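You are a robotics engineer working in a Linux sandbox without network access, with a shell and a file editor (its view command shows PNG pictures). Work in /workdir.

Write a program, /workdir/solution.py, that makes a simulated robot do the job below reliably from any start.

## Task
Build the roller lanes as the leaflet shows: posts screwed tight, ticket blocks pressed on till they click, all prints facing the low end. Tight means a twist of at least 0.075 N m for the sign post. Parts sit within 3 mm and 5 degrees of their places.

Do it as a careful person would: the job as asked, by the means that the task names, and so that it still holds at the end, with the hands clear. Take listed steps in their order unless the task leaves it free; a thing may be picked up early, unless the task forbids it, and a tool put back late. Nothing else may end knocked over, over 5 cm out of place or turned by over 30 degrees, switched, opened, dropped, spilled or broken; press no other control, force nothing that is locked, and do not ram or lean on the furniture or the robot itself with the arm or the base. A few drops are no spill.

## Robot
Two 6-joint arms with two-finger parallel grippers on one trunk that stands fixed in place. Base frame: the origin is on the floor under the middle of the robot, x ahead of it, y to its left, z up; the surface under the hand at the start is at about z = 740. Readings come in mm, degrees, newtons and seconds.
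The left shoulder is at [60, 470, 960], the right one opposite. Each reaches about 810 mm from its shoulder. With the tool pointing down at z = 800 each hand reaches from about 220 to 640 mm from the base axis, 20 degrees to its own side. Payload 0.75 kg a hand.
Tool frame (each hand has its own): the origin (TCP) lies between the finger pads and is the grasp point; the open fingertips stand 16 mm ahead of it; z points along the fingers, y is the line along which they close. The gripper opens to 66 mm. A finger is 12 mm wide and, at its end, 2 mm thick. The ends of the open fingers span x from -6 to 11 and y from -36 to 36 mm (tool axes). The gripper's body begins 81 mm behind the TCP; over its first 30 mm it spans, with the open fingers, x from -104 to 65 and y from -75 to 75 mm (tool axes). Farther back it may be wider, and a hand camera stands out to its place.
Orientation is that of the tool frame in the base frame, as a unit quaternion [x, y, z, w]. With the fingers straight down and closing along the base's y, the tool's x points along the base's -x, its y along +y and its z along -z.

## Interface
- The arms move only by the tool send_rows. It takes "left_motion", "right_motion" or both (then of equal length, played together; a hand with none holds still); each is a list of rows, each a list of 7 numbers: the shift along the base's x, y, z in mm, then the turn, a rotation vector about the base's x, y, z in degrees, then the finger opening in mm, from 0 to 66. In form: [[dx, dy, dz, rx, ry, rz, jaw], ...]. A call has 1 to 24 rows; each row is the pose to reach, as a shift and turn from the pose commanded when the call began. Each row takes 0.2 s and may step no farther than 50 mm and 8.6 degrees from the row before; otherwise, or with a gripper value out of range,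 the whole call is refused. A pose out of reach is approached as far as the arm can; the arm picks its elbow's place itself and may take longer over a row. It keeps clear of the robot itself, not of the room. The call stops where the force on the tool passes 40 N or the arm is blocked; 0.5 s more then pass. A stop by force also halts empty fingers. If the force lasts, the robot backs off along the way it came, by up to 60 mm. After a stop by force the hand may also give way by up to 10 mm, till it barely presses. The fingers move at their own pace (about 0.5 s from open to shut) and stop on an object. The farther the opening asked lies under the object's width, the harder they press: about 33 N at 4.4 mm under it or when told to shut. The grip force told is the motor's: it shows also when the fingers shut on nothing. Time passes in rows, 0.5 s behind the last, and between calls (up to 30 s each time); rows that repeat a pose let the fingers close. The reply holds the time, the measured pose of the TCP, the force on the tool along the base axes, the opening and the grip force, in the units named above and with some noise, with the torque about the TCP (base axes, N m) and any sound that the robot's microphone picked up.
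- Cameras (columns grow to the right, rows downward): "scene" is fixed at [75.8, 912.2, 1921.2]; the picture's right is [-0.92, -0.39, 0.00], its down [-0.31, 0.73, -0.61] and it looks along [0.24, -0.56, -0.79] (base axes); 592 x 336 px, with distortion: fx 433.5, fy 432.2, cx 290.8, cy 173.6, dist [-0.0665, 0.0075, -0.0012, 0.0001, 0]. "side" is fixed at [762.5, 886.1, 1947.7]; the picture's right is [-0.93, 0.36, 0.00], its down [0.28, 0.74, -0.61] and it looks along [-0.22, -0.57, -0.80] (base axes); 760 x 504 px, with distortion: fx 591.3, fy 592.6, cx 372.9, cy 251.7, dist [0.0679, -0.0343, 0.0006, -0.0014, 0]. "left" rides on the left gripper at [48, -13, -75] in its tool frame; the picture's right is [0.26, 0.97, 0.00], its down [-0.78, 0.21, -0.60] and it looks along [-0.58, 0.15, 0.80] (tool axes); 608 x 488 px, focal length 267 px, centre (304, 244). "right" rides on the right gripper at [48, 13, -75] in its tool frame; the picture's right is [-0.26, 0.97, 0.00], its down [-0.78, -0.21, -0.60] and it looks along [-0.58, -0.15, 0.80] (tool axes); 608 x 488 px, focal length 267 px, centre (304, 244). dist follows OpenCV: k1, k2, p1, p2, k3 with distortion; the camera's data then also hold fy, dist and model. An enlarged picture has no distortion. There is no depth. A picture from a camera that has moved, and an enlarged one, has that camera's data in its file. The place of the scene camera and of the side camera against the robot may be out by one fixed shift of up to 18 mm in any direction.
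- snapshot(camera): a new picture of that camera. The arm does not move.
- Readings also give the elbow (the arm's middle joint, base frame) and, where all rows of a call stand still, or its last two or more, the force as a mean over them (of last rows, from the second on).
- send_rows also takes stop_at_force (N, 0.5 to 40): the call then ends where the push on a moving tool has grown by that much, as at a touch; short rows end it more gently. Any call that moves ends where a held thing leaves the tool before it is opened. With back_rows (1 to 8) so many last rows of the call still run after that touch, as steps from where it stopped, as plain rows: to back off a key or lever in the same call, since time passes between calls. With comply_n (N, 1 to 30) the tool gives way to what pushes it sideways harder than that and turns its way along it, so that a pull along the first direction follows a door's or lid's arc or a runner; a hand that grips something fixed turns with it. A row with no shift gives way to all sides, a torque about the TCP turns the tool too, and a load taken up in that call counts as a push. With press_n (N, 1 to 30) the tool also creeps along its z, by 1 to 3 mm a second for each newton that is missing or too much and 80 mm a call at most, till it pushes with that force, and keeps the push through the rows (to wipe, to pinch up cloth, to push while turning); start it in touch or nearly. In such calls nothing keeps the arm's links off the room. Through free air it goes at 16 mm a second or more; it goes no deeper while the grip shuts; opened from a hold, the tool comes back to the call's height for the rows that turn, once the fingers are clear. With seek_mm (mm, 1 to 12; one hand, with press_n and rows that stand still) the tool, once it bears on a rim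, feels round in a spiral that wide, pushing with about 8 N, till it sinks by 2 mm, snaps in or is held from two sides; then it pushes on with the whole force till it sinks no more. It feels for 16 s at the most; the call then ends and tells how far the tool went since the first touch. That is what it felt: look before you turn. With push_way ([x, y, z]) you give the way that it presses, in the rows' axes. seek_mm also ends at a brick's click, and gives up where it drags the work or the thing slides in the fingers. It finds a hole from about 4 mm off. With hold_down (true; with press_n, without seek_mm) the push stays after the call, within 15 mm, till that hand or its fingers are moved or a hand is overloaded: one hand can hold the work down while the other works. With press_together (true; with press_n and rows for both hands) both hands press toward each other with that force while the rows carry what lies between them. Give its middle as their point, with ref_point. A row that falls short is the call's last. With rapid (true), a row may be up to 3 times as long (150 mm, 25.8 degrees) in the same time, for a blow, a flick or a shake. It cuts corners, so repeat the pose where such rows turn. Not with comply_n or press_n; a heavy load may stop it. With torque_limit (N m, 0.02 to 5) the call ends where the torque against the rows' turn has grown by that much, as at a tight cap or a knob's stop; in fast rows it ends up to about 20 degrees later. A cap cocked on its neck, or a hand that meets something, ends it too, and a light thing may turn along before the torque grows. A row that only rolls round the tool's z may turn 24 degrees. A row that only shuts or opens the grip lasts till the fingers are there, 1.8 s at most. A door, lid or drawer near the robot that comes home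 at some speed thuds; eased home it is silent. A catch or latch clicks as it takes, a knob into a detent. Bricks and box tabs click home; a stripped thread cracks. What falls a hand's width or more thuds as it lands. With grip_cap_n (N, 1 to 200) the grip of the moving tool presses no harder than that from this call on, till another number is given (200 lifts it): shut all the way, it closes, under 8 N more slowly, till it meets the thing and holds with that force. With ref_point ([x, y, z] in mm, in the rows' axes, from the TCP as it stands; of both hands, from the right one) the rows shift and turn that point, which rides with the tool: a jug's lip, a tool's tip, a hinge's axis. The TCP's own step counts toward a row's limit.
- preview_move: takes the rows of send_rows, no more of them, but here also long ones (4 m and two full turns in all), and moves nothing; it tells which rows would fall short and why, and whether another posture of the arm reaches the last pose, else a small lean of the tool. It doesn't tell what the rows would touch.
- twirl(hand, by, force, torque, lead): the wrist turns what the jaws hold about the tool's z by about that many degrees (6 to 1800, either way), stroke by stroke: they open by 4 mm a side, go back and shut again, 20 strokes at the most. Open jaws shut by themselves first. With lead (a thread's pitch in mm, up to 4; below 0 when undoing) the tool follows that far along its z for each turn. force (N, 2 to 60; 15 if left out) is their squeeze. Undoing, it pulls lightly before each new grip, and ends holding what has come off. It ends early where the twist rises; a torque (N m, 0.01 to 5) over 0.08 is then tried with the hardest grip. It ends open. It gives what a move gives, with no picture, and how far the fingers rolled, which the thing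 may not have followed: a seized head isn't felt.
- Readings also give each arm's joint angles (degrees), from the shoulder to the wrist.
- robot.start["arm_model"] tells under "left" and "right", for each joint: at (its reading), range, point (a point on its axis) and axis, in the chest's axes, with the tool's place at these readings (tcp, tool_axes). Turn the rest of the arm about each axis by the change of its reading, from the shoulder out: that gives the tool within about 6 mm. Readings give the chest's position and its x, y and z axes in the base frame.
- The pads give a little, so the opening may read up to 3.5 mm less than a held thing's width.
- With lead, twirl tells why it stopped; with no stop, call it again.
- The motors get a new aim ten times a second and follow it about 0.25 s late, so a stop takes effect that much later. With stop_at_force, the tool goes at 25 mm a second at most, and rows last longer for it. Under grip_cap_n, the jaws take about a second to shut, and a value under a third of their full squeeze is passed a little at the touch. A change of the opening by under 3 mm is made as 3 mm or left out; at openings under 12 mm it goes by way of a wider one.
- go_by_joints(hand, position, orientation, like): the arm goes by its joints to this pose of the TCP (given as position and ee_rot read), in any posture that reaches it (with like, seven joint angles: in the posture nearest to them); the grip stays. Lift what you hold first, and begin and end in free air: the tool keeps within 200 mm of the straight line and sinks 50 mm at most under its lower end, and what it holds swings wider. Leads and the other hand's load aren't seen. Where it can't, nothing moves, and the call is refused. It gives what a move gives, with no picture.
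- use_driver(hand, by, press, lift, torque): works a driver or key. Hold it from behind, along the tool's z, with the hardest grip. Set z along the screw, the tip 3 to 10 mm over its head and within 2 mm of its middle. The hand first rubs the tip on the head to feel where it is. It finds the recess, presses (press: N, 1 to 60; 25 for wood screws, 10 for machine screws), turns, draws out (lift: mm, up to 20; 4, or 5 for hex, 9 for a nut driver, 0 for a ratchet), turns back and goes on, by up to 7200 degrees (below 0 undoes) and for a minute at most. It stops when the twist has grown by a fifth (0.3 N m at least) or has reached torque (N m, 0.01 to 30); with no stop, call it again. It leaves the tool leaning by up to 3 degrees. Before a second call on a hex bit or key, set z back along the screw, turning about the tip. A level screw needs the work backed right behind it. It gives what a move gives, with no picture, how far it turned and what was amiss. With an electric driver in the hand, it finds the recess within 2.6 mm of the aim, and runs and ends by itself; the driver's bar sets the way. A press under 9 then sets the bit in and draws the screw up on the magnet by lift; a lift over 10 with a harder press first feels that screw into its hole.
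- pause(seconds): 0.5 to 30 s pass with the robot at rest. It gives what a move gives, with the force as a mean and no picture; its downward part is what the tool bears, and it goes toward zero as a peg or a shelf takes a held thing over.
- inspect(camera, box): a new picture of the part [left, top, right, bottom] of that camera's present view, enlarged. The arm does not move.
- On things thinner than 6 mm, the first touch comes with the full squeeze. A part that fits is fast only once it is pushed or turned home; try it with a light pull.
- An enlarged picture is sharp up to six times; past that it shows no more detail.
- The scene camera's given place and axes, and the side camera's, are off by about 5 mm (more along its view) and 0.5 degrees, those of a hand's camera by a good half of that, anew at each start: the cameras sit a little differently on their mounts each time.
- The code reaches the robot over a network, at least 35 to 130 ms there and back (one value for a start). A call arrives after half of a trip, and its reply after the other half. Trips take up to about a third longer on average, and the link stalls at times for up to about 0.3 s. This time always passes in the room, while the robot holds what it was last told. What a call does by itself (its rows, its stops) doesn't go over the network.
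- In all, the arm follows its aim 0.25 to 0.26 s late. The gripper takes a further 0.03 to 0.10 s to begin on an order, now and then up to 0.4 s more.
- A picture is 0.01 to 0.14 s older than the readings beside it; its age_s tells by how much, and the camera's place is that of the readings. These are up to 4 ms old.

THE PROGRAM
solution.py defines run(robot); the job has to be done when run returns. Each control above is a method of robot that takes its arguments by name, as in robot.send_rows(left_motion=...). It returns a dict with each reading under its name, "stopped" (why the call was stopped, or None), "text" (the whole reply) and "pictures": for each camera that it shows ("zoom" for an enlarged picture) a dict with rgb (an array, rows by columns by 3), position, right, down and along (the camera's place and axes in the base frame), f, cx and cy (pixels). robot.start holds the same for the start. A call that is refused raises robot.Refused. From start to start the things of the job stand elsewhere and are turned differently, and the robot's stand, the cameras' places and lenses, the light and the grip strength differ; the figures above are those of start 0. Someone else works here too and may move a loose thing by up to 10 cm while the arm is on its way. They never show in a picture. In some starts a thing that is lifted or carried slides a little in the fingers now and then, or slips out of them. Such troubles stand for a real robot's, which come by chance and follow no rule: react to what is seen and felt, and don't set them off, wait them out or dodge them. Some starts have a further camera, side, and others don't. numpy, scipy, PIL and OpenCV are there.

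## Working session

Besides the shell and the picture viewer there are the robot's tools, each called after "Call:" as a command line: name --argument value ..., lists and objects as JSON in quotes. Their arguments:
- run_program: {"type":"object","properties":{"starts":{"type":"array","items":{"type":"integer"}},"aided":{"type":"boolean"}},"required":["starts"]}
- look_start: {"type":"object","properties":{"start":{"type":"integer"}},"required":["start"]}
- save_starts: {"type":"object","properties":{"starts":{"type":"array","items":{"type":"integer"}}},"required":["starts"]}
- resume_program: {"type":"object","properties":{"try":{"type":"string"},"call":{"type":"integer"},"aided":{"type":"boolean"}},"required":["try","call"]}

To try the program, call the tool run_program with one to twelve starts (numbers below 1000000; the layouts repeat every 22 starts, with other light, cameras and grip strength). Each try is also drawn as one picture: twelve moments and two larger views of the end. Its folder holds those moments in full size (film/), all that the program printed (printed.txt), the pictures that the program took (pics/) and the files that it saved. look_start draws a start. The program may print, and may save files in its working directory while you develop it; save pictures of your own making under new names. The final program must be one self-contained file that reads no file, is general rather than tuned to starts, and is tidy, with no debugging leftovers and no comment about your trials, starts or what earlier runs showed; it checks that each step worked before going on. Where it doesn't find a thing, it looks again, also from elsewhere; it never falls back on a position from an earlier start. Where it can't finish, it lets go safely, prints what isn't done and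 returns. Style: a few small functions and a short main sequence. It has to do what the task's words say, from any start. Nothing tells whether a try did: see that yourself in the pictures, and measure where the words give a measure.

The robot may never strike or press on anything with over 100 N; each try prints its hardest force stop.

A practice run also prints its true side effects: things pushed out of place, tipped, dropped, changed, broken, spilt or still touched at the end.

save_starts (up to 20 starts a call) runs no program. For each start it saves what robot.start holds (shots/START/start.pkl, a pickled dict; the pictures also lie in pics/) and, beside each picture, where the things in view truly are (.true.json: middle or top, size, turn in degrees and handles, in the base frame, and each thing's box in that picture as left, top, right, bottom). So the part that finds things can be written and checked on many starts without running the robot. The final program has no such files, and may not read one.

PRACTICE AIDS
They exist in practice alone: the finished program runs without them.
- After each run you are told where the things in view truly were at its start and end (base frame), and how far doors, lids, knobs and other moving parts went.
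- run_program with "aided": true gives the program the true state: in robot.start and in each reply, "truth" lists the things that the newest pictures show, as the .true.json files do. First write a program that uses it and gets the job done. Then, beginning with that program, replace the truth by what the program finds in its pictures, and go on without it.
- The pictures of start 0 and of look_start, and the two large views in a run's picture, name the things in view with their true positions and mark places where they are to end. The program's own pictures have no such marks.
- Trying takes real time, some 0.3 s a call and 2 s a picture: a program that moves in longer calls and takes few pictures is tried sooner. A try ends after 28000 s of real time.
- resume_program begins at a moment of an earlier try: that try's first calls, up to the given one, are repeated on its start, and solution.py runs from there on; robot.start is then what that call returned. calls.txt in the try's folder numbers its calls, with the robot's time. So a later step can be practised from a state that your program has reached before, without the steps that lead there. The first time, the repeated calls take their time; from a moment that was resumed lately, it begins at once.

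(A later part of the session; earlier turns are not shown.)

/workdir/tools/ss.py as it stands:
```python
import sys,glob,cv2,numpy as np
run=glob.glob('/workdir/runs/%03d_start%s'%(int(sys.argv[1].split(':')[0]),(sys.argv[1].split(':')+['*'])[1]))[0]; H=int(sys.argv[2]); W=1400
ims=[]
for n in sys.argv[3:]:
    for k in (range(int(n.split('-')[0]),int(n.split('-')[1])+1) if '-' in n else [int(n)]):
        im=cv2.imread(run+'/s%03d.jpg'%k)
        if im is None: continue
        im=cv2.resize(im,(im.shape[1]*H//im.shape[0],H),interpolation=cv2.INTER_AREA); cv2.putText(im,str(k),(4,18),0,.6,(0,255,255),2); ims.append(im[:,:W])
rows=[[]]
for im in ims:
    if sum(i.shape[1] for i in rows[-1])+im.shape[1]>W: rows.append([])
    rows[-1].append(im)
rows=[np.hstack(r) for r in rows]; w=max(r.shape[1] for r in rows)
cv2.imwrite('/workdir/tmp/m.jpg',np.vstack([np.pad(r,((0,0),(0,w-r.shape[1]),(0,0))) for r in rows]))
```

```bash
cd /workdir; sed -n 110,205p src/h_find.py; ls runs/042_start90/film | head -20; python3 - <<'E'
import cv2,glob,numpy as np
F=sorted(glob.glob('/workdir/runs/042_start90/film/*'))
cv2.imwrite('/workdir/tmp/m.jpg',np.hstack([cv2.resize(cv2.imread(f),None,fx=1,fy=1) for f in (F[4],)]))
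E
```

```text
    outlines, places = [carry(rest, kind.painted.cloud) for rest in kind.rests[:3]], []
    masks = [mosaic(views, kind.colours, TABLE + np.clip(14, top / 2, top)) for top in np.max(outlines, 1)[:, 2]]
    for _ in range(count + 3):
        found = []
        for rest, points, mask in zip(kind.rests, outlines, masks):
            cover, where = best_cover(mask * free, points)
            covered = filled(cells(carry(where, points)))
            for flip in (0, 180) if cover > 0.3 else ():
                base = where @ flat(0, 0, np.average(ground.clip(0, TRAY_TOP), weights=covered), flip)
                share, place = consensus(views, kind, shape, base, rest, hiders)
                found.append((share + 0.2 * cover - kind.unusual * (rest is not kind.rests[0]), place, covered))
        if not found or sum(score > SURE for score, _ in places) == count:
            break
        score, place, covered = max(found, key=lambda f: f[0])
        free = free * (1 - grown(covered, 2))
        places.append((score, place))
    say("  locate", kind.name, np.array([score for score, _ in places]))
    return [(score, place) for score, place in sorted(places, key=lambda p: -p[0])[:count] if score > LIKELY]


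def unexplained(view, colour, things, free):
    """What speaks for a stray part at each pixel over the free cells: colour and edges that no known part explains."""
    into, ends = inverse(view.camera), GRID[::50, ::50].reshape(-1, 3) + TABLE * UP
    ends = ends[carry(into, ends)[:, 2] > 50]
    warp = cv2.findHomography(np.float32(cells(ends)), view.pixels(carry(into, ends)))[0]
    seen = view.clear * cv2.warpPerspective(np.float32(free), warp, tuple(view.size))
    parts = sum(view.cover(thing.shape, into @ thing.place) for thing in things if thing.kind.entry)
    known = cv2.dilate(np.uint8(parts), np.ones((5, 5))) > 0
    coloured = cv2.dilate(cv2.erode(np.uint8(view.colours[colour]), np.ones((3, 3))), np.ones((7, 7)))
    return np.float32([seen * np.where(known, 0.2 * coloured, 1.3 * coloured - 0.3),
                       seen * np.where(known, 0.3, 1) * length(view.slopes)]).transpose(1, 2, 0)


def twins(kind, place):
    """The poses that give a part much the same outline: slid along and rolled round its length, and end for end."""
    sizes = np.ptp(kind.shape.cloud, axis=0)
    across, _, along = np.eye(3)[np.argsort(sizes)]
    slides = [pose(share * sizes * along) for share in (-0.2, 0, 0.2)]
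    return np.array([place @ a @ b @ c for a, b, c in itertools.product(slides, spins(along, 45), spins(across, 180))])


def breed(views, signs, kind, tops, spots, turns, spreads, edges):
    """Evolves lines of poses of a part that rests on some tops; gives the best of each line and how well it shows."""
    points = CHANCE.choice(kind.shape.cloud, 70)
    weights = np.c_[kind.painted.distance(points) < 0.1, np.full(len(points), edges)] / len(points)
    for spread in spreads:
        cloud = (points - kind.pivot) @ turns.swapaxes(-1, -2) + spots[..., None, :]
        gap = (cloud[..., 2] - under(tops, cloud)).min(-1)
        fall = (gap - gap.clip(0, 14))[..., None] * UP
        cloud, spots = cloud - fall[..., None, :], spots - fall
        blurred = [cv2.GaussianBlur(sign, (0, 0), spread / 2) for sign in signs]
        shown = sum(view.pick(sign, view.pixels(carry(inverse(view.camera), cloud)))
                    for view, sign in zip(views, blurred))
        scores = (shown * weights).sum((-2, -1)) * np.exp(-((spots[..., 2] - under(tops, spots)) / 130) ** 2)
        best = np.arange(len(scores))[:, None], np.argsort(-scores)[:, np.arange(250) % min(scores.shape[1], 25)]
        spots, turns = spots[best], turns[best]
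        found = sorted(zip(scores.max(1), map(pose, spots[:, 0], turns[:, 0])), key=lambda find: -find[0])
        noise = CHANCE.normal(0, spread, (2, *spots.shape)) * CHANCE.uniform(size=(*spots.shape[:2], 1))
        spots, turns = spots + noise[0], turn(1.5 * noise[1].reshape(-1, 3)).reshape(turns.shape) @ turns
    return found


def hunt(views, kind, things, free):
    """Rough poses for a part where most of its colour is unexplained."""
    signs, tops = [unexplained(view, kind.colours[0], things, free) for view in views], -grown(-heights(things), 4)
    spots = GRID[free * grown(tops, 50) > TABLE]
    turns = Rotation.random(30000, 0).as_matrix().reshape(15, -1, 3, 3)
    score, place = breed(views, signs, kind, tops, CHANCE.choice(spots, turns.shape[:2]), turns, (12, 10, 8), 0)[0]
    say("  hunt", kind.name, "%.2f" % score, place[:3, 3])
    if score < 0.2:
        return []
    turns = turns[:, :600]
    place = breed(views, signs, kind, tops, np.tile(place[:3, 3], (15, 600, 1)), turns, (10, 8, 6, 5, 4, 3), 0.5)[0][1]
    lines = twins(kind, place)[:, None]
    found = breed(views, signs, kind, tops, lines[..., :3, 3], lines[..., :3, :3], (8, 6, 5, 4, 3, 3, 2, 2), 2)
    return [place @ pose(-kind.pivot) for _, place in found[:8]]


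def make_out(views, kind, guesses, hiders):
    """How well the views show a part in the best of some rough poses, and the pose that they give it."""
    def worth(view):
        return len(view.samples(kind.shape, guesses[0], hiders)[0])

    near, centred = sorted(views, key=worth)[-5:], kind.shape.at(pose(-kind.middle))
    fits = [Fit(near, centred, guess @ pose(kind.middle), (4, 4, 4, 6, 6, 6), (10, 6, 4, 3), hiders)
            for guess in guesses]
    place = max(fits, key=lambda fit: fit.count * fit.share).place
    base = flat(*place[:3, 3], yaw_of(place))
    share, place = consensus(near, kind, kind.shape, base, inverse(base) @ place @ pose(-kind.middle), hiders)
    inside = carry(place, (kind.painted.cloud + kind.pivot) / 2)
    tint = np.median([view.pick(view.colours[kind.colours[0]], view.pixels(carry(inverse(view.camera), inside))).mean()
                      for view in near])
    say("    tint", "%.2f %.2f" % (share, tint))
    return share - max(0.3 - tint, 0), place
00_0s.png
01_48s.png
02_87s.png
03_176s.png
04_268s.png
05_384s.png
06_583s.png
07_737s.png
08_866s.png
09_1042s.png
10_1121s.png
11_1220s.png
```

View /workdir/runs/042_start90/film.png

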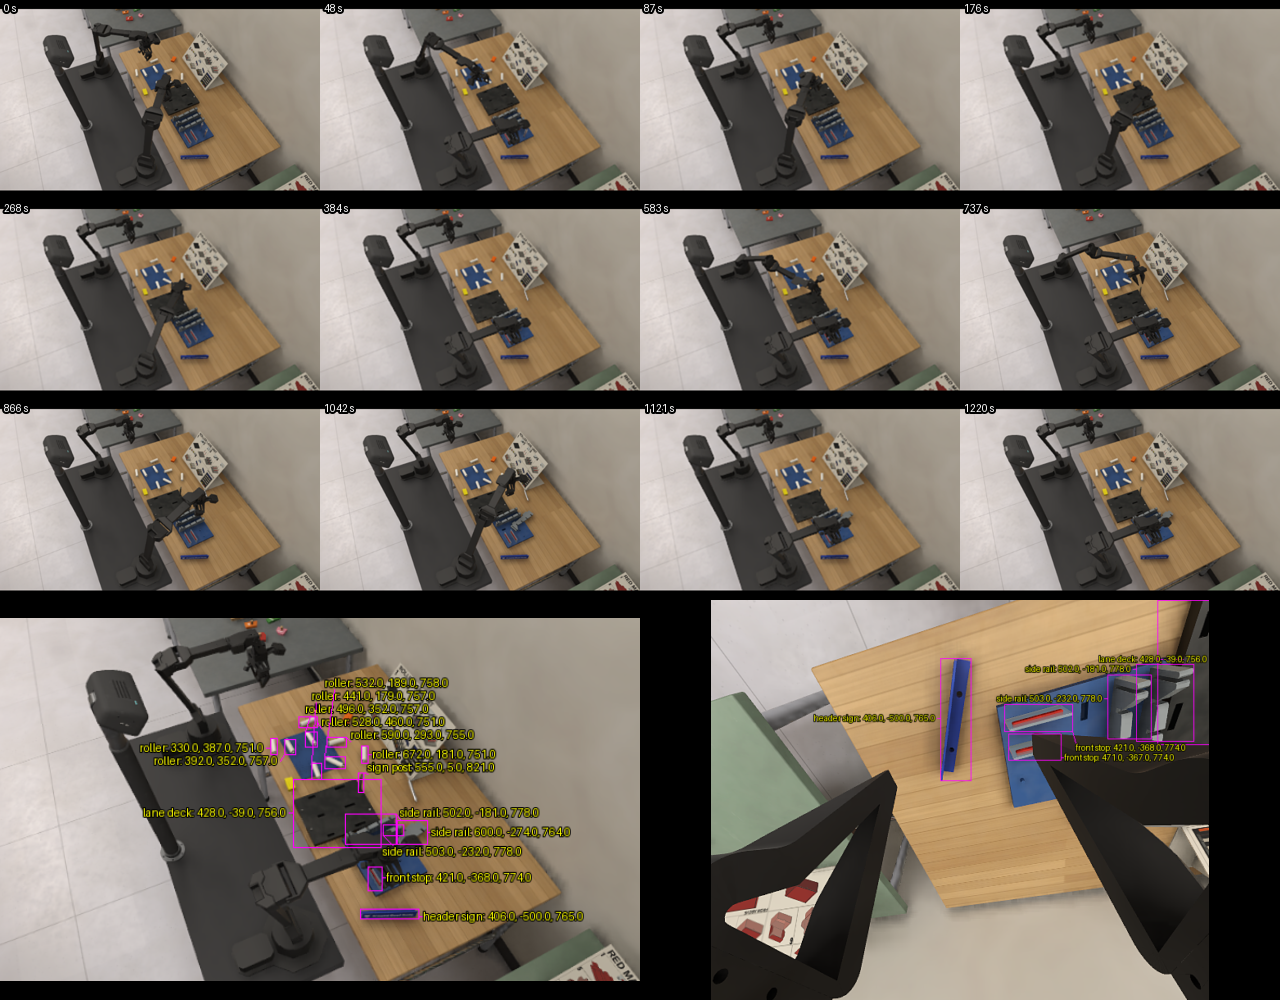

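```bash
cd /workdir; wc -l src/*.py; cat src/k_skills.py
```

```text
   102 src/a_geom.py
    97 src/b_shapes.py
    42 src/c_parts.py
   212 src/d_arm.py
   200 src/e_sight.py
    30 src/f_calib.py
   165 src/g_world.py
   203 src/h_find.py
   208 src/i_plan.py
   336 src/j_bench.py
   297 src/k_skills.py
   224 src/l_fasten.py
    91 src/m_main.py
  2207 total


# ---------------------------------------------------------------- handling

BETWEEN = (152, 70, 456, 314)


def withdraw(arm):
    arm.line(backed(arm.tool, 20), pace=6)
    arm.line(raised(arm, arm.tool, 50))


def close_on(arm, tool, opening, width, name, askance=0):
    """Moves in along the fingers and shuts them on something of a known width."""
    arm.grip(opening)
    arm.line(backed(tool, 16), pace=15)
    arm.approach(backed(tool, 12), within=0.8, tries=4, way=tool[:3, 2])
    arm.advance(backed(tool, 12), tool, 5)
    say("  at grip", arm.miss(tool))
    if length(arm.miss(tool)) > 7:
        raise Trouble("something is in the way to the %s" % name)
    with suppress(Trouble):
        arm.grip(0)
    state(arm, "  shut")
    if not max(width - 4, 1.2) < arm.width < width + (2.5 + askance / 3) * (name != "roller"):
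        raise Trouble("the fingers missed the %s" % name)


def pick(bench, thing, grip):
    """Looks at a part, takes it and lifts it. A grip from aslant goes down till a finger touches the table."""
    arm, kind, relief, holder = grip.arm, thing.kind, bench.relief(), thing.fixture
    hovers = (raised(arm, backed(askew(kind, thing.place, grip.k, grip.nudge), 55), up) for up in range(0, 200, 15))
    bench.park(bench.other(arm))
    arm.grip(66)
    bench.go(arm, next(tool for tool in hovers if relief.admits(tool, 66, 8)))
    if holder:
        place = sight_fixture(bench, snap(arm), holder) @ thing.local
    else:
        place = thing.local = sight_part([snap(arm)], thing, bench.hiders(thing.middle, thing))
    tool = askew(kind, place, grip.k, grip.nudge)
    room = bench.relief(thing).room(carry(tool, fingers(grip.opening).cloud), 0)
    sink = np.clip(room + 1, 0, 3) if grip.nudge[1] and room < 6 else 0
    bench.forget(thing)
    close_on(arm, shifted(tool, -sink * UP), grip.opening, kind.widths[grip.k], kind.name, length(grip.nudge))
    bench.things.append(thing)
    thing.fixture, thing.grip, thing.stray = arm, kind.grips[grip.k], False
    thing.local = inverse(thing.grip) if grip.nudge.any() else inverse(arm.tool) @ place
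    arm.line(raised(arm, arm.tool, min(kind.entry + 12, 24) if holder else 12), pace=4)
    state(arm, "  lifted")
    arm.line(raised(arm, arm.tool, 40))
    if grip.nudge.any():
        sight_held(bench, [snap(arm)], thing)


def hand_over(bench, thing, offer, k, taker):
    giver, kind = thing.fixture, thing.kind
    bench.park(taker)
    bench.go(giver, offer)
    sight_held(bench, [snap(giver)], thing)
    taker.grip(66)
    bench.go(taker, backed(thing.place @ kind.grips[k], 55))
    place = sight_part([snap(taker)], thing, [(hand(round(giver.width)), giver.tool)], (4, 4, 4, 1.5, 1.5, 1.5))
    close_on(taker, place @ kind.grips[k], kind.opening(k), kind.widths[k], kind.name)
    thing.local, thing.fixture, thing.grip = inverse(taker.tool) @ place, taker, kind.grips[k]
    giver.grip(min(giver.width + 16, 66))
    giver.line(backed(giver.tool, 60), pace=10)
    state(taker, "  has it")
    bench.park(giver)


def best_place(arm, thing, places, relief):
    """Of some places for a held part, the one that suits the hand best, and its cost."""
    tools = places @ inverse(thing.local)
    costs, opening = strain(arm, tools, thing.kind.entry + 15), min(round(arm.width) + 6, 66)
    for margin, least, toll in ((2, 0.5, 0), (0, -1.5, 2)):
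        for n, in cheapest(costs, DEAR + 2):
            if relief.admits(tools[n], opening, least, margin):
                return places[n], costs[n] + toll
    return None, np.inf


def lower(arm, tool, point, height, push=0):
    """Comes in line over a pose and goes down in stages till the hand is held up; gives the height that is left."""
    arm.line(shifted(tool, (height + 11) * UP))
    arm.approach(shifted(tool, height * UP), point)
    say("  over", arm.miss(shifted(tool, height * UP), point), turn_of(tool @ inverse(arm.tool)))
    stages = np.linspace(height, -3, int(height / 7) + 2)
    for above, below in zip(stages, stages[1:]):
        arm.advance(shifted(tool, above * UP), shifted(tool, below * UP), 3)
        say("    stage %.1f" % below, arm.miss(shifted(tool, below * UP), point), arm.force)
        if -arm.miss(tool, point)[2] > below + (4 if arm.force[2] > 5 else 9):
            break
    if push:
        arm.press(-push * UP, point)
    state(arm, "  lowered %s" % arm.miss(tool, point))
    return -arm.miss(tool, point)[2]


def press_till_click(arm, tool, point, most):
    """Presses down harder and harder till there is a click, as long as the hand keeps near its pose."""
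    with suppress(Trouble):
        for force in range(9, most + 1, 3):
            if not arm.snapped and length(arm.miss(tool, point)) < 4.5:
                arm.press(-force * UP, point)
                state(arm, "  press %d %s" % (force, arm.miss(tool, point)))


def insert(bench, thing, seat, aside):
    """Carries a held part over its seat on the deck, lowers it and lets go; gives whether it went in."""
    arm, kind, deck, relief = thing.fixture, thing.kind, bench.one("deck"), bench.relief()
    bench.go(arm, raised(arm, deck.place @ seat @ inverse(thing.local), kind.entry + 25))
    views = [snap(arm, BETWEEN), snap(arm)]
    sight_held(bench, views, thing)
    place = sight_fixture(bench, views[1], deck) @ pose((*aside, 0)) @ seat
    if best_place(arm, thing, place[None], relief)[0] is None:
        return False
    tool, arm.snapped = place @ inverse(thing.local), False
    if not -7 < lower(arm, tool, thing.local[:3, 3], kind.entry + 3, kind.push) < kind.home and not arm.snapped:
        show([snap(arm)], [])
        arm.relax()
        arm.line(shifted(tool, (kind.entry + 12) * UP), pace=5)
        return False
    if kind.shape is BLOCK:
        press_till_click(arm, tool, thing.local[:3, 3], 18)
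    thing.local, thing.fixture = seat, deck
    let_go(arm, relief)
    thing.fast = arm.snapped
    check_seat(bench, arm, thing)
    return True


def check_seat(bench, arm, thing):
    view = snap(arm)
    seat = sight_fixture(bench, view, thing.fixture) @ thing.local
    hiders = [(bench.whole(thing.fixture, thing), seat @ inverse(thing.local))]
    fit = Fit([view], thing.shape, seat, (1, 1, 4, 2, 2, 2), (8, 5, 3, 2, 2), hiders)
    say("  seat", thing.kind.name, "%.2f" % fit.share, fit.count, step_of(inverse(seat) @ fit.place))
    show([view], [(thing.shape, fit.place)], hiders)
    off = abs(step_of(inverse(seat) @ fit.place))
    if fit.share > 0.7 and off[5] > 4 and not thing.fast:
        take_off(bench, thing, fit.place)
    if (fit.share < 0.45 or (off > (2.5, 2.5, 5, 4.5, 4.5, 4.5)).any()) and not thing.fast:
        bench.forget(thing)
        raise Trouble("the %s doesn't sit well" % thing.kind.name)


def take_off(bench, thing, place):
    """Takes a part off the deck that has gone on badly, for a fresh start."""
    thing.local, thing.fixture, thing.stray = place, None, True
    move_aside(bench, thing)
    raise Trouble("the %s went on badly" % thing.kind.name)


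def let_go(arm, relief):
    openings = [min(round(arm.width) + play, 66) for play in (14, 11, 8)]
    arm.relax()
    arm.grip(next((opening for opening in openings if relief.admits(arm.tool, opening, -1)), openings[-1]))
    withdraw(arm)


def free_spots(bench, thing, arm, avoid=0):
    """Flat poses on the table, near an arm, that leave a part well away from all else."""
    near_deck = grown(heights(bench.all("deck")), 50) > TABLE
    taken = (heights(bench.lying(thing), bench.ground) > TABLE) | (bench.table == 0) | (avoid > 0) | near_deck
    room = CELL * cv2.distanceTransform(np.uint8(~taken), cv2.DIST_L2, 5)
    spots = GRID[::10, ::10][room[::10, ::10] > length(thing.shape.cloud - thing.kind.middle).max() + 20]
    costs = abs(length((spots - arm.shoulder)[:, :2]) - 400) + length((spots - thing.middle)[:, :2]) / 4
    places = [flat(*spot[:2], TABLE, yaw) for spot in spots[np.argsort(costs)[:12]] for yaw in range(0, 360, 45)]
    return np.reshape(places, (-1, 4, 4))


def lay_down(bench, thing, place):
    arm, relief = thing.fixture, bench.relief()
    bench.go(arm, raised(arm, place @ inverse(thing.local), 35))
    with suppress(Trouble):
        sight_held(bench, [snap(arm)], thing)
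    lower(arm, place @ inverse(thing.local), thing.local[:3, 3], 8)
    thing.local, thing.fixture = shifted(place, (thing.place - place)[:3, 3] * [1, 1, 0]), None
    let_go(arm, relief)


def get_rid_of(bench, thing):
    """Lays a held part on the table in any way that the grip allows, or lets go of it as low as the hand gets."""
    ways = (np.array(thing.kind.rests)[:, None] @ thing.kind.same).reshape(-1, 1, 4, 4)
    places = (free_spots(bench, thing, thing.fixture) @ ways).reshape(-1, 4, 4)
    for height in (0, 3, 6, 12, 24, 36, 48):
        place, _ = best_place(thing.fixture, thing, pose(height * UP) @ places, bench.relief())
        if place is not None:
            return lay_down(bench, thing, place)
    raise Trouble("no room to lay the %s down" % thing.kind.name)


def shove(bench, thing):
    """Pushes a part that can't be taken toward the open, with the shut finger tips; gives whether there was a way."""
    relief, around = bench.relief(), bench.relief(thing)
    inland = 1 - grown(1 - bench.table, 40)
    ways = ((arm, tool, tip, push) for start, push in shoves(thing, around.tops[0])
            if under(inland, thing.middle + push) for arm, tool, tip in pokes(bench.arms, start, push))
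    for arm, tool, tip, push in ways:
        if relief.admits(tool, 0) and all(around.admits(shifted(tool, share * push), 0) for share in (0.3, 0.6, 1)):
            say("shove", arm.side, carry(tool, tip), push)
            bench.park(bench.other(arm))
            arm.grip(0)
            bench.go(arm, raised(arm, tool, 45))
            bench.forget(thing)
            if lower(arm, shifted(tool, 3 * UP), tip, 18) < 3:
                arm.advance(tool, shifted(tool, push), 4)
                state(arm, "  shoved %s" % arm.miss(shifted(tool, push)))
            arm.relax()
            withdraw(arm)
            return True
    return False


def in_the_way(bench, thing):
    """The loose part that lies most in the way of the nearer hand."""
    front = thing.middle + 60 * unit((bench.nearer(thing).shoulder - thing.middle) * [1, 1, 0])
    gaps = {other: length(carry(other.place, other.shape.cloud) - front).min() for other in bench.loose()}
    return min((other for other in gaps if other is not thing and gaps[other] < 150), key=gaps.get, default=None)


def move_aside(bench, thing, ways=None, avoid=0, others=2):
    """Takes a part and lays it down elsewhere, if need be after some others; gives whether that could be done.

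    It comes to lie in one of some ways, or else as it lies now.
    """
    rest = inverse(flat(*thing.middle[:2], carry(thing.place, thing.shape.cloud)[:, 2].min())) @ thing.place
    spots = np.vstack([free_spots(bench, thing, arm, avoid) for arm in bench.arms])
    places = np.vstack([spots @ way for way in ways or (thing.kind.rests if thing.stray else [rest])])
    sets = [Sets(arm, thing.kind, places, bench.relief(thing)) for arm in bench.arms]
    _, grip = choose(bench, [thing], sets)
    if grip:
        pick(bench, thing, grip)
        lay_down(bench, thing, ready(bench, thing, sets))
        return True
    other = others and in_the_way(bench, thing)
    return other and move_aside(bench, other, None, avoid, 0) and move_aside(bench, thing, ways, avoid, others - 1)


def choose(bench, things, sets):
    """The part that is easiest to bring to a place and its first grip, if there is one."""
    ways, best = [sets], (2 * DEAR, things[0], None)
    for _ in range(2):
        ways.append([Relay(arm, onward) for arm, onward in zip(bench.arms, ways[-1][::-1])])
    for nudged, hops, enough in ((0, 0, 1.2), (0, 1, 3.5), (1, 0, 4), (1, 1, 6), (0, 2, 9), (1, 2, 12)):
        for thing, onward in itertools.product(things, ways[hops]):
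            if best[0] > enough:
                cost, grip = plan(Takes(onward.arm, thing, bench.relief(thing), nudged), onward, best[0])
                best = (cost, thing, grip) if grip else best
    if best[2]: say("plan", best[1].kind.name, best[1].middle, "%.1f" % best[0], best[2].arm.side, best[2].nudge, step_of(best[1].kind.grips[best[2].k]))
    return best[1:]


def ready(bench, thing, sets):
    """Passes a held part between the hands till one can set it down well; gives the place for that."""
    for passes in range(4):
        arm = thing.fixture
        place, cost = best_place(arm, thing, sets[0].places, sets[0].relief)
        own, other = sets[::arm.sign]
        ways = (meeting(arm, thing.local, arm.width, onward) for onward in (other, Relay(other.arm, own)))
        way = next((way for way in ways if way[0] + 2 < cost), None) if cost > 3.5 and passes < 3 else None
        if not way:
            break
        say("hand over", cost, way[0], step_of(way[1]), step_of(thing.kind.grips[way[2]]))
        hand_over(bench, thing, *way[1:], other.arm)
    if place is None:
        get_rid_of(bench, thing)
        raise Trouble("the %s can't be set down in this grip" % thing.kind.name)
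    say("insert", arm.side, "%.1f" % cost)
    return place


def install(bench, kind, seat):
    """Brings a part of a kind into a seat on the deck, by way of the other hand if need be."""
    deck = bench.one("deck")
    base = inverse(deck.place)
    things = [thing for thing in bench.all(kind.name) if thing.fixture is not deck]
    if not things:
        raise Trouble("no %s is to be found" % kind.name)
    strays = [thing for thing in things if thing.stray]
    sets = [Sets(arm, kind, deck.place @ seat @ kind.same, bench.relief(*strays)) for arm in bench.arms]
    thing = next((thing for thing in things if thing.fixture in bench.arms), None)
    if not thing:
        for unread in (thing for thing in things if not thing.examined):
            examine(bench, unread)
        thing, grip = choose(bench, strays or things, sets)
        if not grip and strays and len(things) > 1 and DECK.distance(carry(base, [thing.middle]))[0] > 40:
            bench.forget(thing)
            return install(bench, kind, seat)
        if not grip:
            moved = move_aside(bench, thing, kind.rests[:1]) or shove(bench, thing)
            raise Trouble("the %s lay badly" % kind.name if moved else "the %s is out of reach" % kind.name)
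        pick(bench, thing, grip)
    for aside in ((0, 0), (0, 0), (1.5, 0), (-1.5, 0), (0, 2), (0, -2), (3, 0), (-3, 0)):
        if insert(bench, thing, base @ ready(bench, thing, sets), aside):
            return
    raise Trouble("the %s doesn't go in" % kind.name)
```

```bash
cd /workdir; sed -n 455,660p runs/042_start106/out.txt | cut -c1-220
```

```text
    [s096]
insert right 3.0
  held yellow block 0.84 291 [ 0.21  0.41 -0.17 -0.94 -0.84 -0.75]
    [s097]
  fixture deck 1 0.83 335 [ 0.13 -0.04  1.85  0.36 -0.21  0.08]
    [s098]
insert right 3.1
  held yellow block 0.83 290 [ 0.05  0.41 -0.05 -0.94 -0.15 -0.78]
    [s099]
  fixture deck 1 0.83 341 [ 0.23  0.47  1.51  0.31 -0.13 -0.06]
    [s100]
  over [-0.11  0.03 -1.36] [-0.02 -0.08  0.17]
    stage 9.0 [ 1.09 -0.5  -1.03] [3.2 2.2 1.9]
    stage 3.0 [ 0.84 -2.39 -4.7 ] [2.3 2.2 4. ]
    stage -3.0 [  0.51  -2.85 -10.36] [-6.2 -3.9 10.3]
  lowered [ 0.2  -3.11 -7.14] F [-2.5 -1.9 13.4] M [-0.13, -0.11, -0.12] w 16.8 28.1  
    [s101]
insert right 3.0
  held yellow block 0.84 291 [-0.04  0.42  0.03 -0.89  0.14 -0.71]
    [s102]
  fixture deck 1 0.86 370 [-0.32 -0.42  2.13  0.37 -0.24 -0.02]
    [s103]
  over [-1.09 -0.82 -2.41] [-0.01  0.2  -0.07]
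    stage 9.0 [ 0.19 -0.34 -0.62] [-5.1 -3.   1.6]
    stage 3.0 [-0.85 -1.42 -3.89] [5.1 1.5 4. ]
    stage -3.0 [-1.04 -1.56 -9.76] [-1.1 -3.5 12.7]
  lowered [-0.89 -1.48 -6.79] F [-9.  -6.4 10.8] M [0.14, -0.16, -0.02] w 16.8 28.0  
    [s104]
insert right 3.0
  held yellow block 0.84 292 [ 0.04  0.41 -0.04 -0.88 -0.14 -0.68]
    [s105]
  fixture deck 1 0.84 345 [ 0.   -0.12  1.88  0.34 -0.21 -0.01]
    [s106]
TROUBLE the yellow block doesn't go in [('build', 2178), ('install', 1892)]
    [s107]
    [s108]
  CENSUS 16 []
  held yellow block 0.89 106 [ 0.77  0.11 -0.7   1.9  -2.93  0.5 ]
    [s109]
  over [ 0.26 -0.25 -0.26] [0.09 0.09 0.02]
    stage 2.5 [ 1.02 -0.32  0.15] [ 1.3 -1.5  2.9]
    stage -3.0 [ 0.36 -0.51 -4.11] [-4.8 -0.7 13. ]
  lowered [ 0.36 -0.51 -1.11] F [-4.8 -0.7 13. ] M [-0.04, 0.34, 0.11] w 16.8 27.8  
  locate deck [0.97]
  locate mat [1.14]
  locate holder [1.14]
  locate yellow block [1.25]
  locate orange block [1.21]
  locate header [0.97]
  CENSUS 16 []
== call 902 clock 1570.2 real 1430 stock
spot 2.0334033877520983 0.03340338775209828 [408.51  -2.44 761.     0.     0.    89.63] [408.51  -2.44 761.     0.     0.    89.63]
  CENSUS 16 []
== call 904 clock 1572.0 real 1432 deck
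  part yellow block 0.91 258 [ 1.07 -0.54 -2.79 -0.52  0.17  0.43]
    [s110]
  marks [ 2.  0. -2.  0.]
plan yellow block [ 440.15 -507.98  752.83] 2.8 right [0 0] [  0.3    0.    27.49   0.   160.     0.  ]
  part yellow block 0.27 30 [ 13.47 -11.25   1.73  -0.36  -0.13  -1.01]
    [s111]
TROUBLE the yellow block is not where it was [('build', 2178), ('install', 1888), ('pick', 1634), ('sight_part', 1524)]
    [s112]
    [s113]
  CENSUS 16 []
  locate deck [1.]
  locate mat [1.19]
  locate holder [1.13]
  locate yellow block [1.11]
  locate orange block [1.19]
  locate header [1.01]
  CENSUS 16 []
== call 943 clock 1642.7 real 1489 stock
spot 1.9988956900473513 -0.0011043099526486522 [408.06  -2.09 761.     0.     0.    89.63] [408.06  -2.09 761.     0.     0.    89.63]
  CENSUS 16 []
== call 945 clock 1644.2 real 1490 deck
  part yellow block 0.67 263 [ 0.    0.62 -1.85 -1.46  0.02  0.1 ]
    [s114]
  marks [ 2.  0. -2.  0.]
plan yellow block [ 344.26 -493.75  753.55] 2.9 right [0 0] [  0.3    0.    27.49   0.   160.     0.  ]
  part yellow block 0.96 111 [ 1.42 -0.37 -0.49  0.98 -0.07 -0.1 ]
    [s115]
  at grip [ 0.79 -0.07  0.29]
  shut F [-0.9 -0.8  4.4] M [0.0, 0.01, 0.02] w 17.3 28.2  
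  lifted F [ 3.8 -0.4 -6.3] M [-0.15, -0.19, -0.06] w 17.3 28.0  
insert right 1.7
  held yellow block 0.75 238 [ 0.3   0.95 -1.65  0.87 -0.32 -0.08]
    [s116]
  fixture deck 2 0.68 490 [-0.5   0.66  1.3   0.03 -0.3   0.19]
    [s117]
  over [ 0.35 -0.11 -0.29] [-0.06 -0.04 -0.15]
    stage 9.0 [ 1.03 -0.29  1.41] [6.9 3.8 1.2]
    stage 3.0 [ 1.08 -0.33 -1.2 ] [-8.1 -6.   1.7]
    stage -3.0 [ 0.42 -0.82 -3.07] [-5.8 -5.5  2.4]
    <975> heard: snap
  lowered [ 0.31 -1.25  1.49] F [-8.3 -5.9 14.1] M [0.3, -0.3, -0.07] w 17.3 28.2  heard: snap
  fixture deck 1 0.76 269 [ 0.26  0.21  0.33  0.18 -0.58 -0.11]
    [s118]
  seat yellow block 0.93 70 [ 0.44  0.28 -0.61 -0.07  0.24  0.8 ]
    [s119]
  AUDIT deck [-0.53 -6.74  0.    0.    0.   -0.7 ] []
== call 982 clock 1711.6 real 1554 yellow block
  part orange block 0.86 212 [ 1.01  3.86 -2.42  1.37 -0.39 -0.57]
    [s120]
  marks [ 2.  0. -2.  0.]
plan orange block [672.41 326.22 746.49] 9.6 left [0 0] [  0.    14.19  17.41  83.74 -83.74  58.63]
  part orange block 1.00 113 [-0.01 -1.86  1.3   0.05  0.58  0.58]
    [s121]
  at grip [ 1.04 -0.78 -0.14]
  shut F [-12.6   2.4   2.6] M [0.02, 0.07, 0.0] w 58.8 27.7  
  lifted F [12.6 -3.5 -4.9] M [-0.05, -0.18, -0.02] w 58.8 27.6  
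hand over inf 4.894814427901796 [330.    15.   985.   129.41  22.82 -43.97] [-29.27   0.55  16.   -73.72  61.86 -61.86]
  held orange block 0.99 130 [-1.33 -0.54 -1.11  0.15  1.66 -0.19]
    [s122]
  part orange block 0.72 71 [-1.27  1.52  0.45 -0.25 -0.08 -0.14]
    [s123]
  at grip [-0.39  0.12  0.  ]
  shut F [-6.4 -6.8  1.4] M [-0.22, 0.03, 0.13] w 31.0 27.9  
  has it F [-6.4 -6.8  1.4] M [-0.22, 0.03, 0.13] w 31.0 27.9  
hand over inf 2.388188406259594 [ 330.    -15.    985.   -111.34   40.52   65.95] [   4.4     0.     25.78   -0.   -160.     -0.  ]
  held orange block 0.71 91 [-1.37 -0.04  1.47 -0.8   1.86 -0.02]
    [s124]
  part orange block 0.93 119 [-1.24 -1.79 -0.44  1.56 -0.54  2.89]
    [s125]
  at grip [-0.04  0.19  0.19]
  shut F [-1.7  3.6  2.6] M [0.09, 0.14, -0.32] w 16.8 28.2  
  has it F [-1.7  3.6  2.6] M [0.09, 0.14, -0.32] w 16.8 28.2  
insert left 1.9
  held orange block 0.89 227 [-0.62 -0.83  1.44  0.01 -3.33  0.07]
    [s126]
  fixture deck 1 0.78 366 [-0.47 -1.32  2.23  0.36 -0.01  0.03]
    [s127]
  over [ 0.2  -0.18  1.14] [0.13 0.02 0.24]
    stage 9.0 [-0.13  0.23 -2.59] [-0.6  0.5  2.3]
    stage 3.0 [-0.19  0.46 -2.73] [-3.9  3.2  2.2]
    stage -3.0 [ 0.36  0.39 -4.29] [-2.7  3.1  2.9]
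  lowered [0.28 0.64 0.37] F [ 15.3 -11.3  11.9] M [0.72, 0.4, -0.04] w 16.8 27.9  
  press 9 [0.23 0.63 0.89] F [12.3 -9.2 15.9] M [0.6, 0.23, -0.02] w 16.8 28.1  
  press 12 [0.22 0.78 0.88] F [11.9 -8.6 17.9] M [0.62, 0.27, -0.07] w 16.8 27.5  
  press 15 [0.29 0.54 1.17] F [ 0.1  0.6 21.5] M [0.34, -0.02, 0.04] w 16.8 28.4  
  press 18 [0.14 0.73 1.53] F [ 19.  -13.4  28.9] M [0.76, 0.5, -0.1] w 16.8 28.4  
  fixture deck 1 0.78 610 [ 0.65  0.35  2.15  0.29 -0.07 -0.08]
    [s128]
  seat orange block 0.89 119 [0.57 0.28 5.62 0.84 1.03 2.43]
    [s129]
TROUBLE the orange block doesn't sit well [('build', 2178), ('install', 1890), ('insert', 1723), ('check_seat', 1739)]
    [s130]
    [s131]
  CENSUS 16 []
  locate deck [0.96]
  locate mat [1.19]
  locate holder [1.14]
  locate orange block [0.99]
  locate header [0.93]
  CENSUS 16 []
== call 1083 clock 1897.3 real 1732 stock
spot 2.1439114844971954 0.14391148449719537 [408.59  -2.15 761.     0.     0.    89.71] [408.59  -2.15 761.     0.     0.    89.71]
plan orange block [556.35  42.35 756.39] 5.3 left [30  0] [ -5.77   0.    36.54 177.27  -0.    31.26]
  part orange block 0.42 42 [ 3.11 -7.65 -0.31 -0.08  0.02 -1.38]
    [s132]
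TROUBLE the orange block is not where it was [('build', 2171), ('make_room', 2116), ('move_aside', 1828), ('pick', 1634), ('sight_part', 1524)]
    [s133]
    [s134]
  CENSUS 16 []
  locate deck [0.95]
  locate mat [1.17]
  locate holder [1.12]
  locate orange block [0.96]
  locate header [1.03]
  CENSUS 16 []
== call 1123 clock 1969.9 real 1790 stock
spot 2.1344793945327867 0.13447939453278668 [408.21  -2.32 761.     0.     0.    89.68] [408.21  -2.32 761.     0.     0.    89.68]
plan orange block [557.08  49.59 756.42] 6.3 left [30 20] [ -7.17   0.    35.41 173.87  -0.    46.59]
  part orange block 0.42 44 [  2.71 -10.11  -0.02  -0.4    0.06  -9.87]
    [s135]
TROUBLE the orange block is not where it was [('build', 2171), ('make_room', 2116), ('move_aside', 1828), ('pick', 1634), ('sight_part', 1524)]
    [s136]
    [s137]
  CENSUS 16 []
  locate deck [0.94]
  locate mat [1.19]
  locate holder [1.12]
  locate orange block [0.96]
  locate header [1.01]
  CENSUS 16 []
== call 1163 clock 2044.4 real 1850 stock
spot 2.097544873851108 0.097544873851108 [408.34  -1.82 761.     0.     0.    89.8 ] [408.34  -1.82 761.     0.     0.    89.8 ]
plan orange block [555.4   40.29 756.36] 6.8 left [ 45 -20] [  13.07   -0.     38.25 -177.27    0.     31.26]
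  part orange block 0.54 26 [-11.28  13.29  -0.08   0.1   -0.34   1.19]
    [s138]
  at grip [-0.27  0.46 -0.05]
  shut F [ 5.8 -2.8  3.1] M [0.01, 0.09, -0.02] w 19.9 27.9  
  lifted F [  2.   -1.4 -10.7] M [-0.22, -0.37, 0.16] w 19.9 27.8  
  held orange block 0.13 10 [ 1.91  0.09 -6.51 -0.03 -9.12 -0.15]
    [s139]
    <1178> stops so far: 1 | stopped in row 4 (left hand): the arm was blocked; the commanded pose is now the measured one
TROUBLE the left arm was stopped: stopped in row 4 (left hand): the arm was blocked; the commanded pose is now the measured one [('build', 2171), ('make_room', 2116), ('move_aside', 1828), ('pick', 1647), ('sight_held', 
    [s140]
    [s141]
  CENSUS 16 []
    <1182> stops so far: 1
    <1183> stops so far: 1
    <1184> stops so far: 1
    <1185> stops so far: 1
    <1186> stops so far: 1
  challenged 0.67
  challenged 0.79
```

```bash
cd /workdir; sed -n 395,456p runs/042_start106/out.txt | cut -c1-200; sed -n 660,700p runs/042_start106/out.txt | cut -c1-260; cd tools; python3 ss.py 42:106 330 99 100 101 102 126 127 128 129 132
```

```text
  over [ 0.34  0.41 -0.82] [ 0.07 -0.16  0.04]
    stage 19.9 [ 0.41  0.94 -1.58] [ 2.3 -3.1  3.3]
    stage 12.2 [ 0.8   0.92 -0.92] [ 2.7 -2.4  2.4]
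    stage 4.6 [ 0.98  0.74 -1.13] [ 1.6 -3.6  2.6]
    stage -3.0 [ 0.74  1.62 -4.43] [1.  0.2 5.7]
  lowered [ 0.74  1.62 -1.43] F [1.  0.2 5.7] M [0.34, 0.09, -0.1] w 20.4 28.1  
  fixture deck 1 0.70 458 [-0.27  0.03  1.88 -0.37  0.12  0.02]
    [s081]
  seat roller 0.88 71 [-0.34 -1.67  0.62  0.35 -1.51 -1.49]
    [s082]
  AUDIT deck [-0.72 -6.66  0.    0.    0.   -0.88] [('roller', [49.0, 85.0, 34.0], 0.0, 34), ('roller', [-49.0, -61.0, 19.0], 181.0, 4), ('roller', [47.0, -11.0, 24.0], 0.0, 64), ('roller', [48.0, 37.
== call 744 clock 1311.2 real 1168 roller
  part yellow block 0.63 185 [-1.47 -3.18 -2.46 -0.47  0.67 -1.06]
    [s083]
  marks [ 2.  0. -2.  0.]
plan yellow block [634.11 452.45 746.21] 5.8 left [0 0] [17.45 15.27 16.   89.75 -7.85 -7.85]
  part yellow block 1.00 93 [-0.59  3.52  1.12 -0.24  0.2   0.83]
    [s084]
  at grip [-0.52  1.06  0.63]
  shut F [-12.8  -0.2   2.2] M [0.04, -0.16, -0.01] w 31.0 27.8  
  lifted F [ 9.1 -0.3 -4.7] M [0.02, -0.14, -0.04] w 31.0 27.7  
hand over inf 2.787187355190415 [330.    15.   985.   111.34  40.52 -65.95] [-14.09   0.    30.66 177.27  -0.    31.26]
  held yellow block 0.99 90 [-0.67 -0.82 -2.4   0.11  1.84 -1.05]
    [s085]
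  part yellow block 1.00 95 [-1.12 -3.22  0.69  0.37  0.82 -0.98]
    [s086]
  at grip [ 0.22 -0.34 -1.12]
  shut F [-1.6 -2.4  2.5] M [0.02, -0.07, -0.05] w 16.8 27.2  
  has it F [-1.6 -2.4  2.5] M [0.02, -0.07, -0.05] w 16.8 27.2  
insert right 3.1
  held yellow block 0.84 290 [ 0.44  0.38  0.44 -1.23 -2.64 -0.95]
    [s087]
  fixture deck 1 0.79 322 [-0.04 -0.88  1.79  0.39 -0.13  0.11]
    [s088]
  over [0.32 0.15 1.19] [0.25 0.02 0.06]
    stage 9.0 [ 0.07  0.04 -0.45] [-1.8 -1.9  2.4]
    stage 3.0 [ 0.02 -0.83 -3.59] [-4.1 -3.3  5.6]
    stage -3.0 [ -1.34  -1.31 -10.12] [-15.1 -10.8   8.7]
  lowered [-1.28 -1.2  -6.96] F [-8.8 -7.4 13.5] M [-0.36, 0.21, -0.06] w 16.8 28.2  
    [s089]
insert right 3.1
  held yellow block 0.83 292 [ 0.1   0.4  -0.11 -1.05 -0.37 -0.86]
    [s090]
  fixture deck 1 0.82 338 [-0.21 -0.03  1.21  0.4  -0.15 -0.11]
    [s091]
insert right 3.1
  held yellow block 0.83 292 [-0.02  0.4   0.01 -1.05  0.05 -0.83]
    [s092]
  fixture deck 1 0.83 332 [-0.15  0.06  1.75  0.36 -0.17  0.08]
    [s093]
  over [ 0.31 -0.38  1.32] [-0.21  0.13 -0.04]
    stage 9.0 [ 1.78 -0.28  2.  ] [-13.4  -9.5   1.6]
    stage 3.0 [ 1.04 -1.17 -3.98] [-9.  -7.7  5.8]
    stage -3.0 [ 0.86 -1.26 -9.91] [-11.6  -9.6   9.8]
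  lowered [ 0.38 -1.84 -7.08] F [-9.9 -8.1 13.2] M [0.22, -0.24, -0.07] w 16.8 27.6  
    [s094]
insert right 3.1
  held yellow block 0.83 289 [-0.13  0.81  0.06 -0.53  0.53 -1.11]
    [s095]
  fixture deck 1 0.83 350 [ 0.07 -0.14  1.7   0.38 -0.2  -0.06]
    [s096]
insert right 3.0
  challenged 0.79
  held orange block 0.79 89 [ 19.37  -0.93 -27.15  -0.74  -4.87   0.77]
    [s142]
    <1188> stops so far: 1
    <1189> stops so far: 1
    <1190> stops so far: 1
    <1191> stops so far: 1
  over [-0.04 -0.56  0.78] [-0.08 -0.2   0.  ]
    <1192> stops so far: 1
    stage 2.5 [-0.05  0.04  0.71] [1.7 0.6 3. ]
    <1193> stops so far: 1
    stage -3.0 [-0.34 -0.07 -3.45] [-2.5  1.1 11.8]
  lowered [-0.34 -0.07 -0.45] F [-2.5  1.1 11.8] M [0.03, 0.2, -0.03] w 17.0 28.2  stops so far: 1
    <1194> stops so far: 1
    <1195> stops so far: 1
    <1196> stops so far: 1
    <1197> stops so far: 1
    <1198> stops so far: 1
    <1199> stops so far: 1
GAVE UP
```

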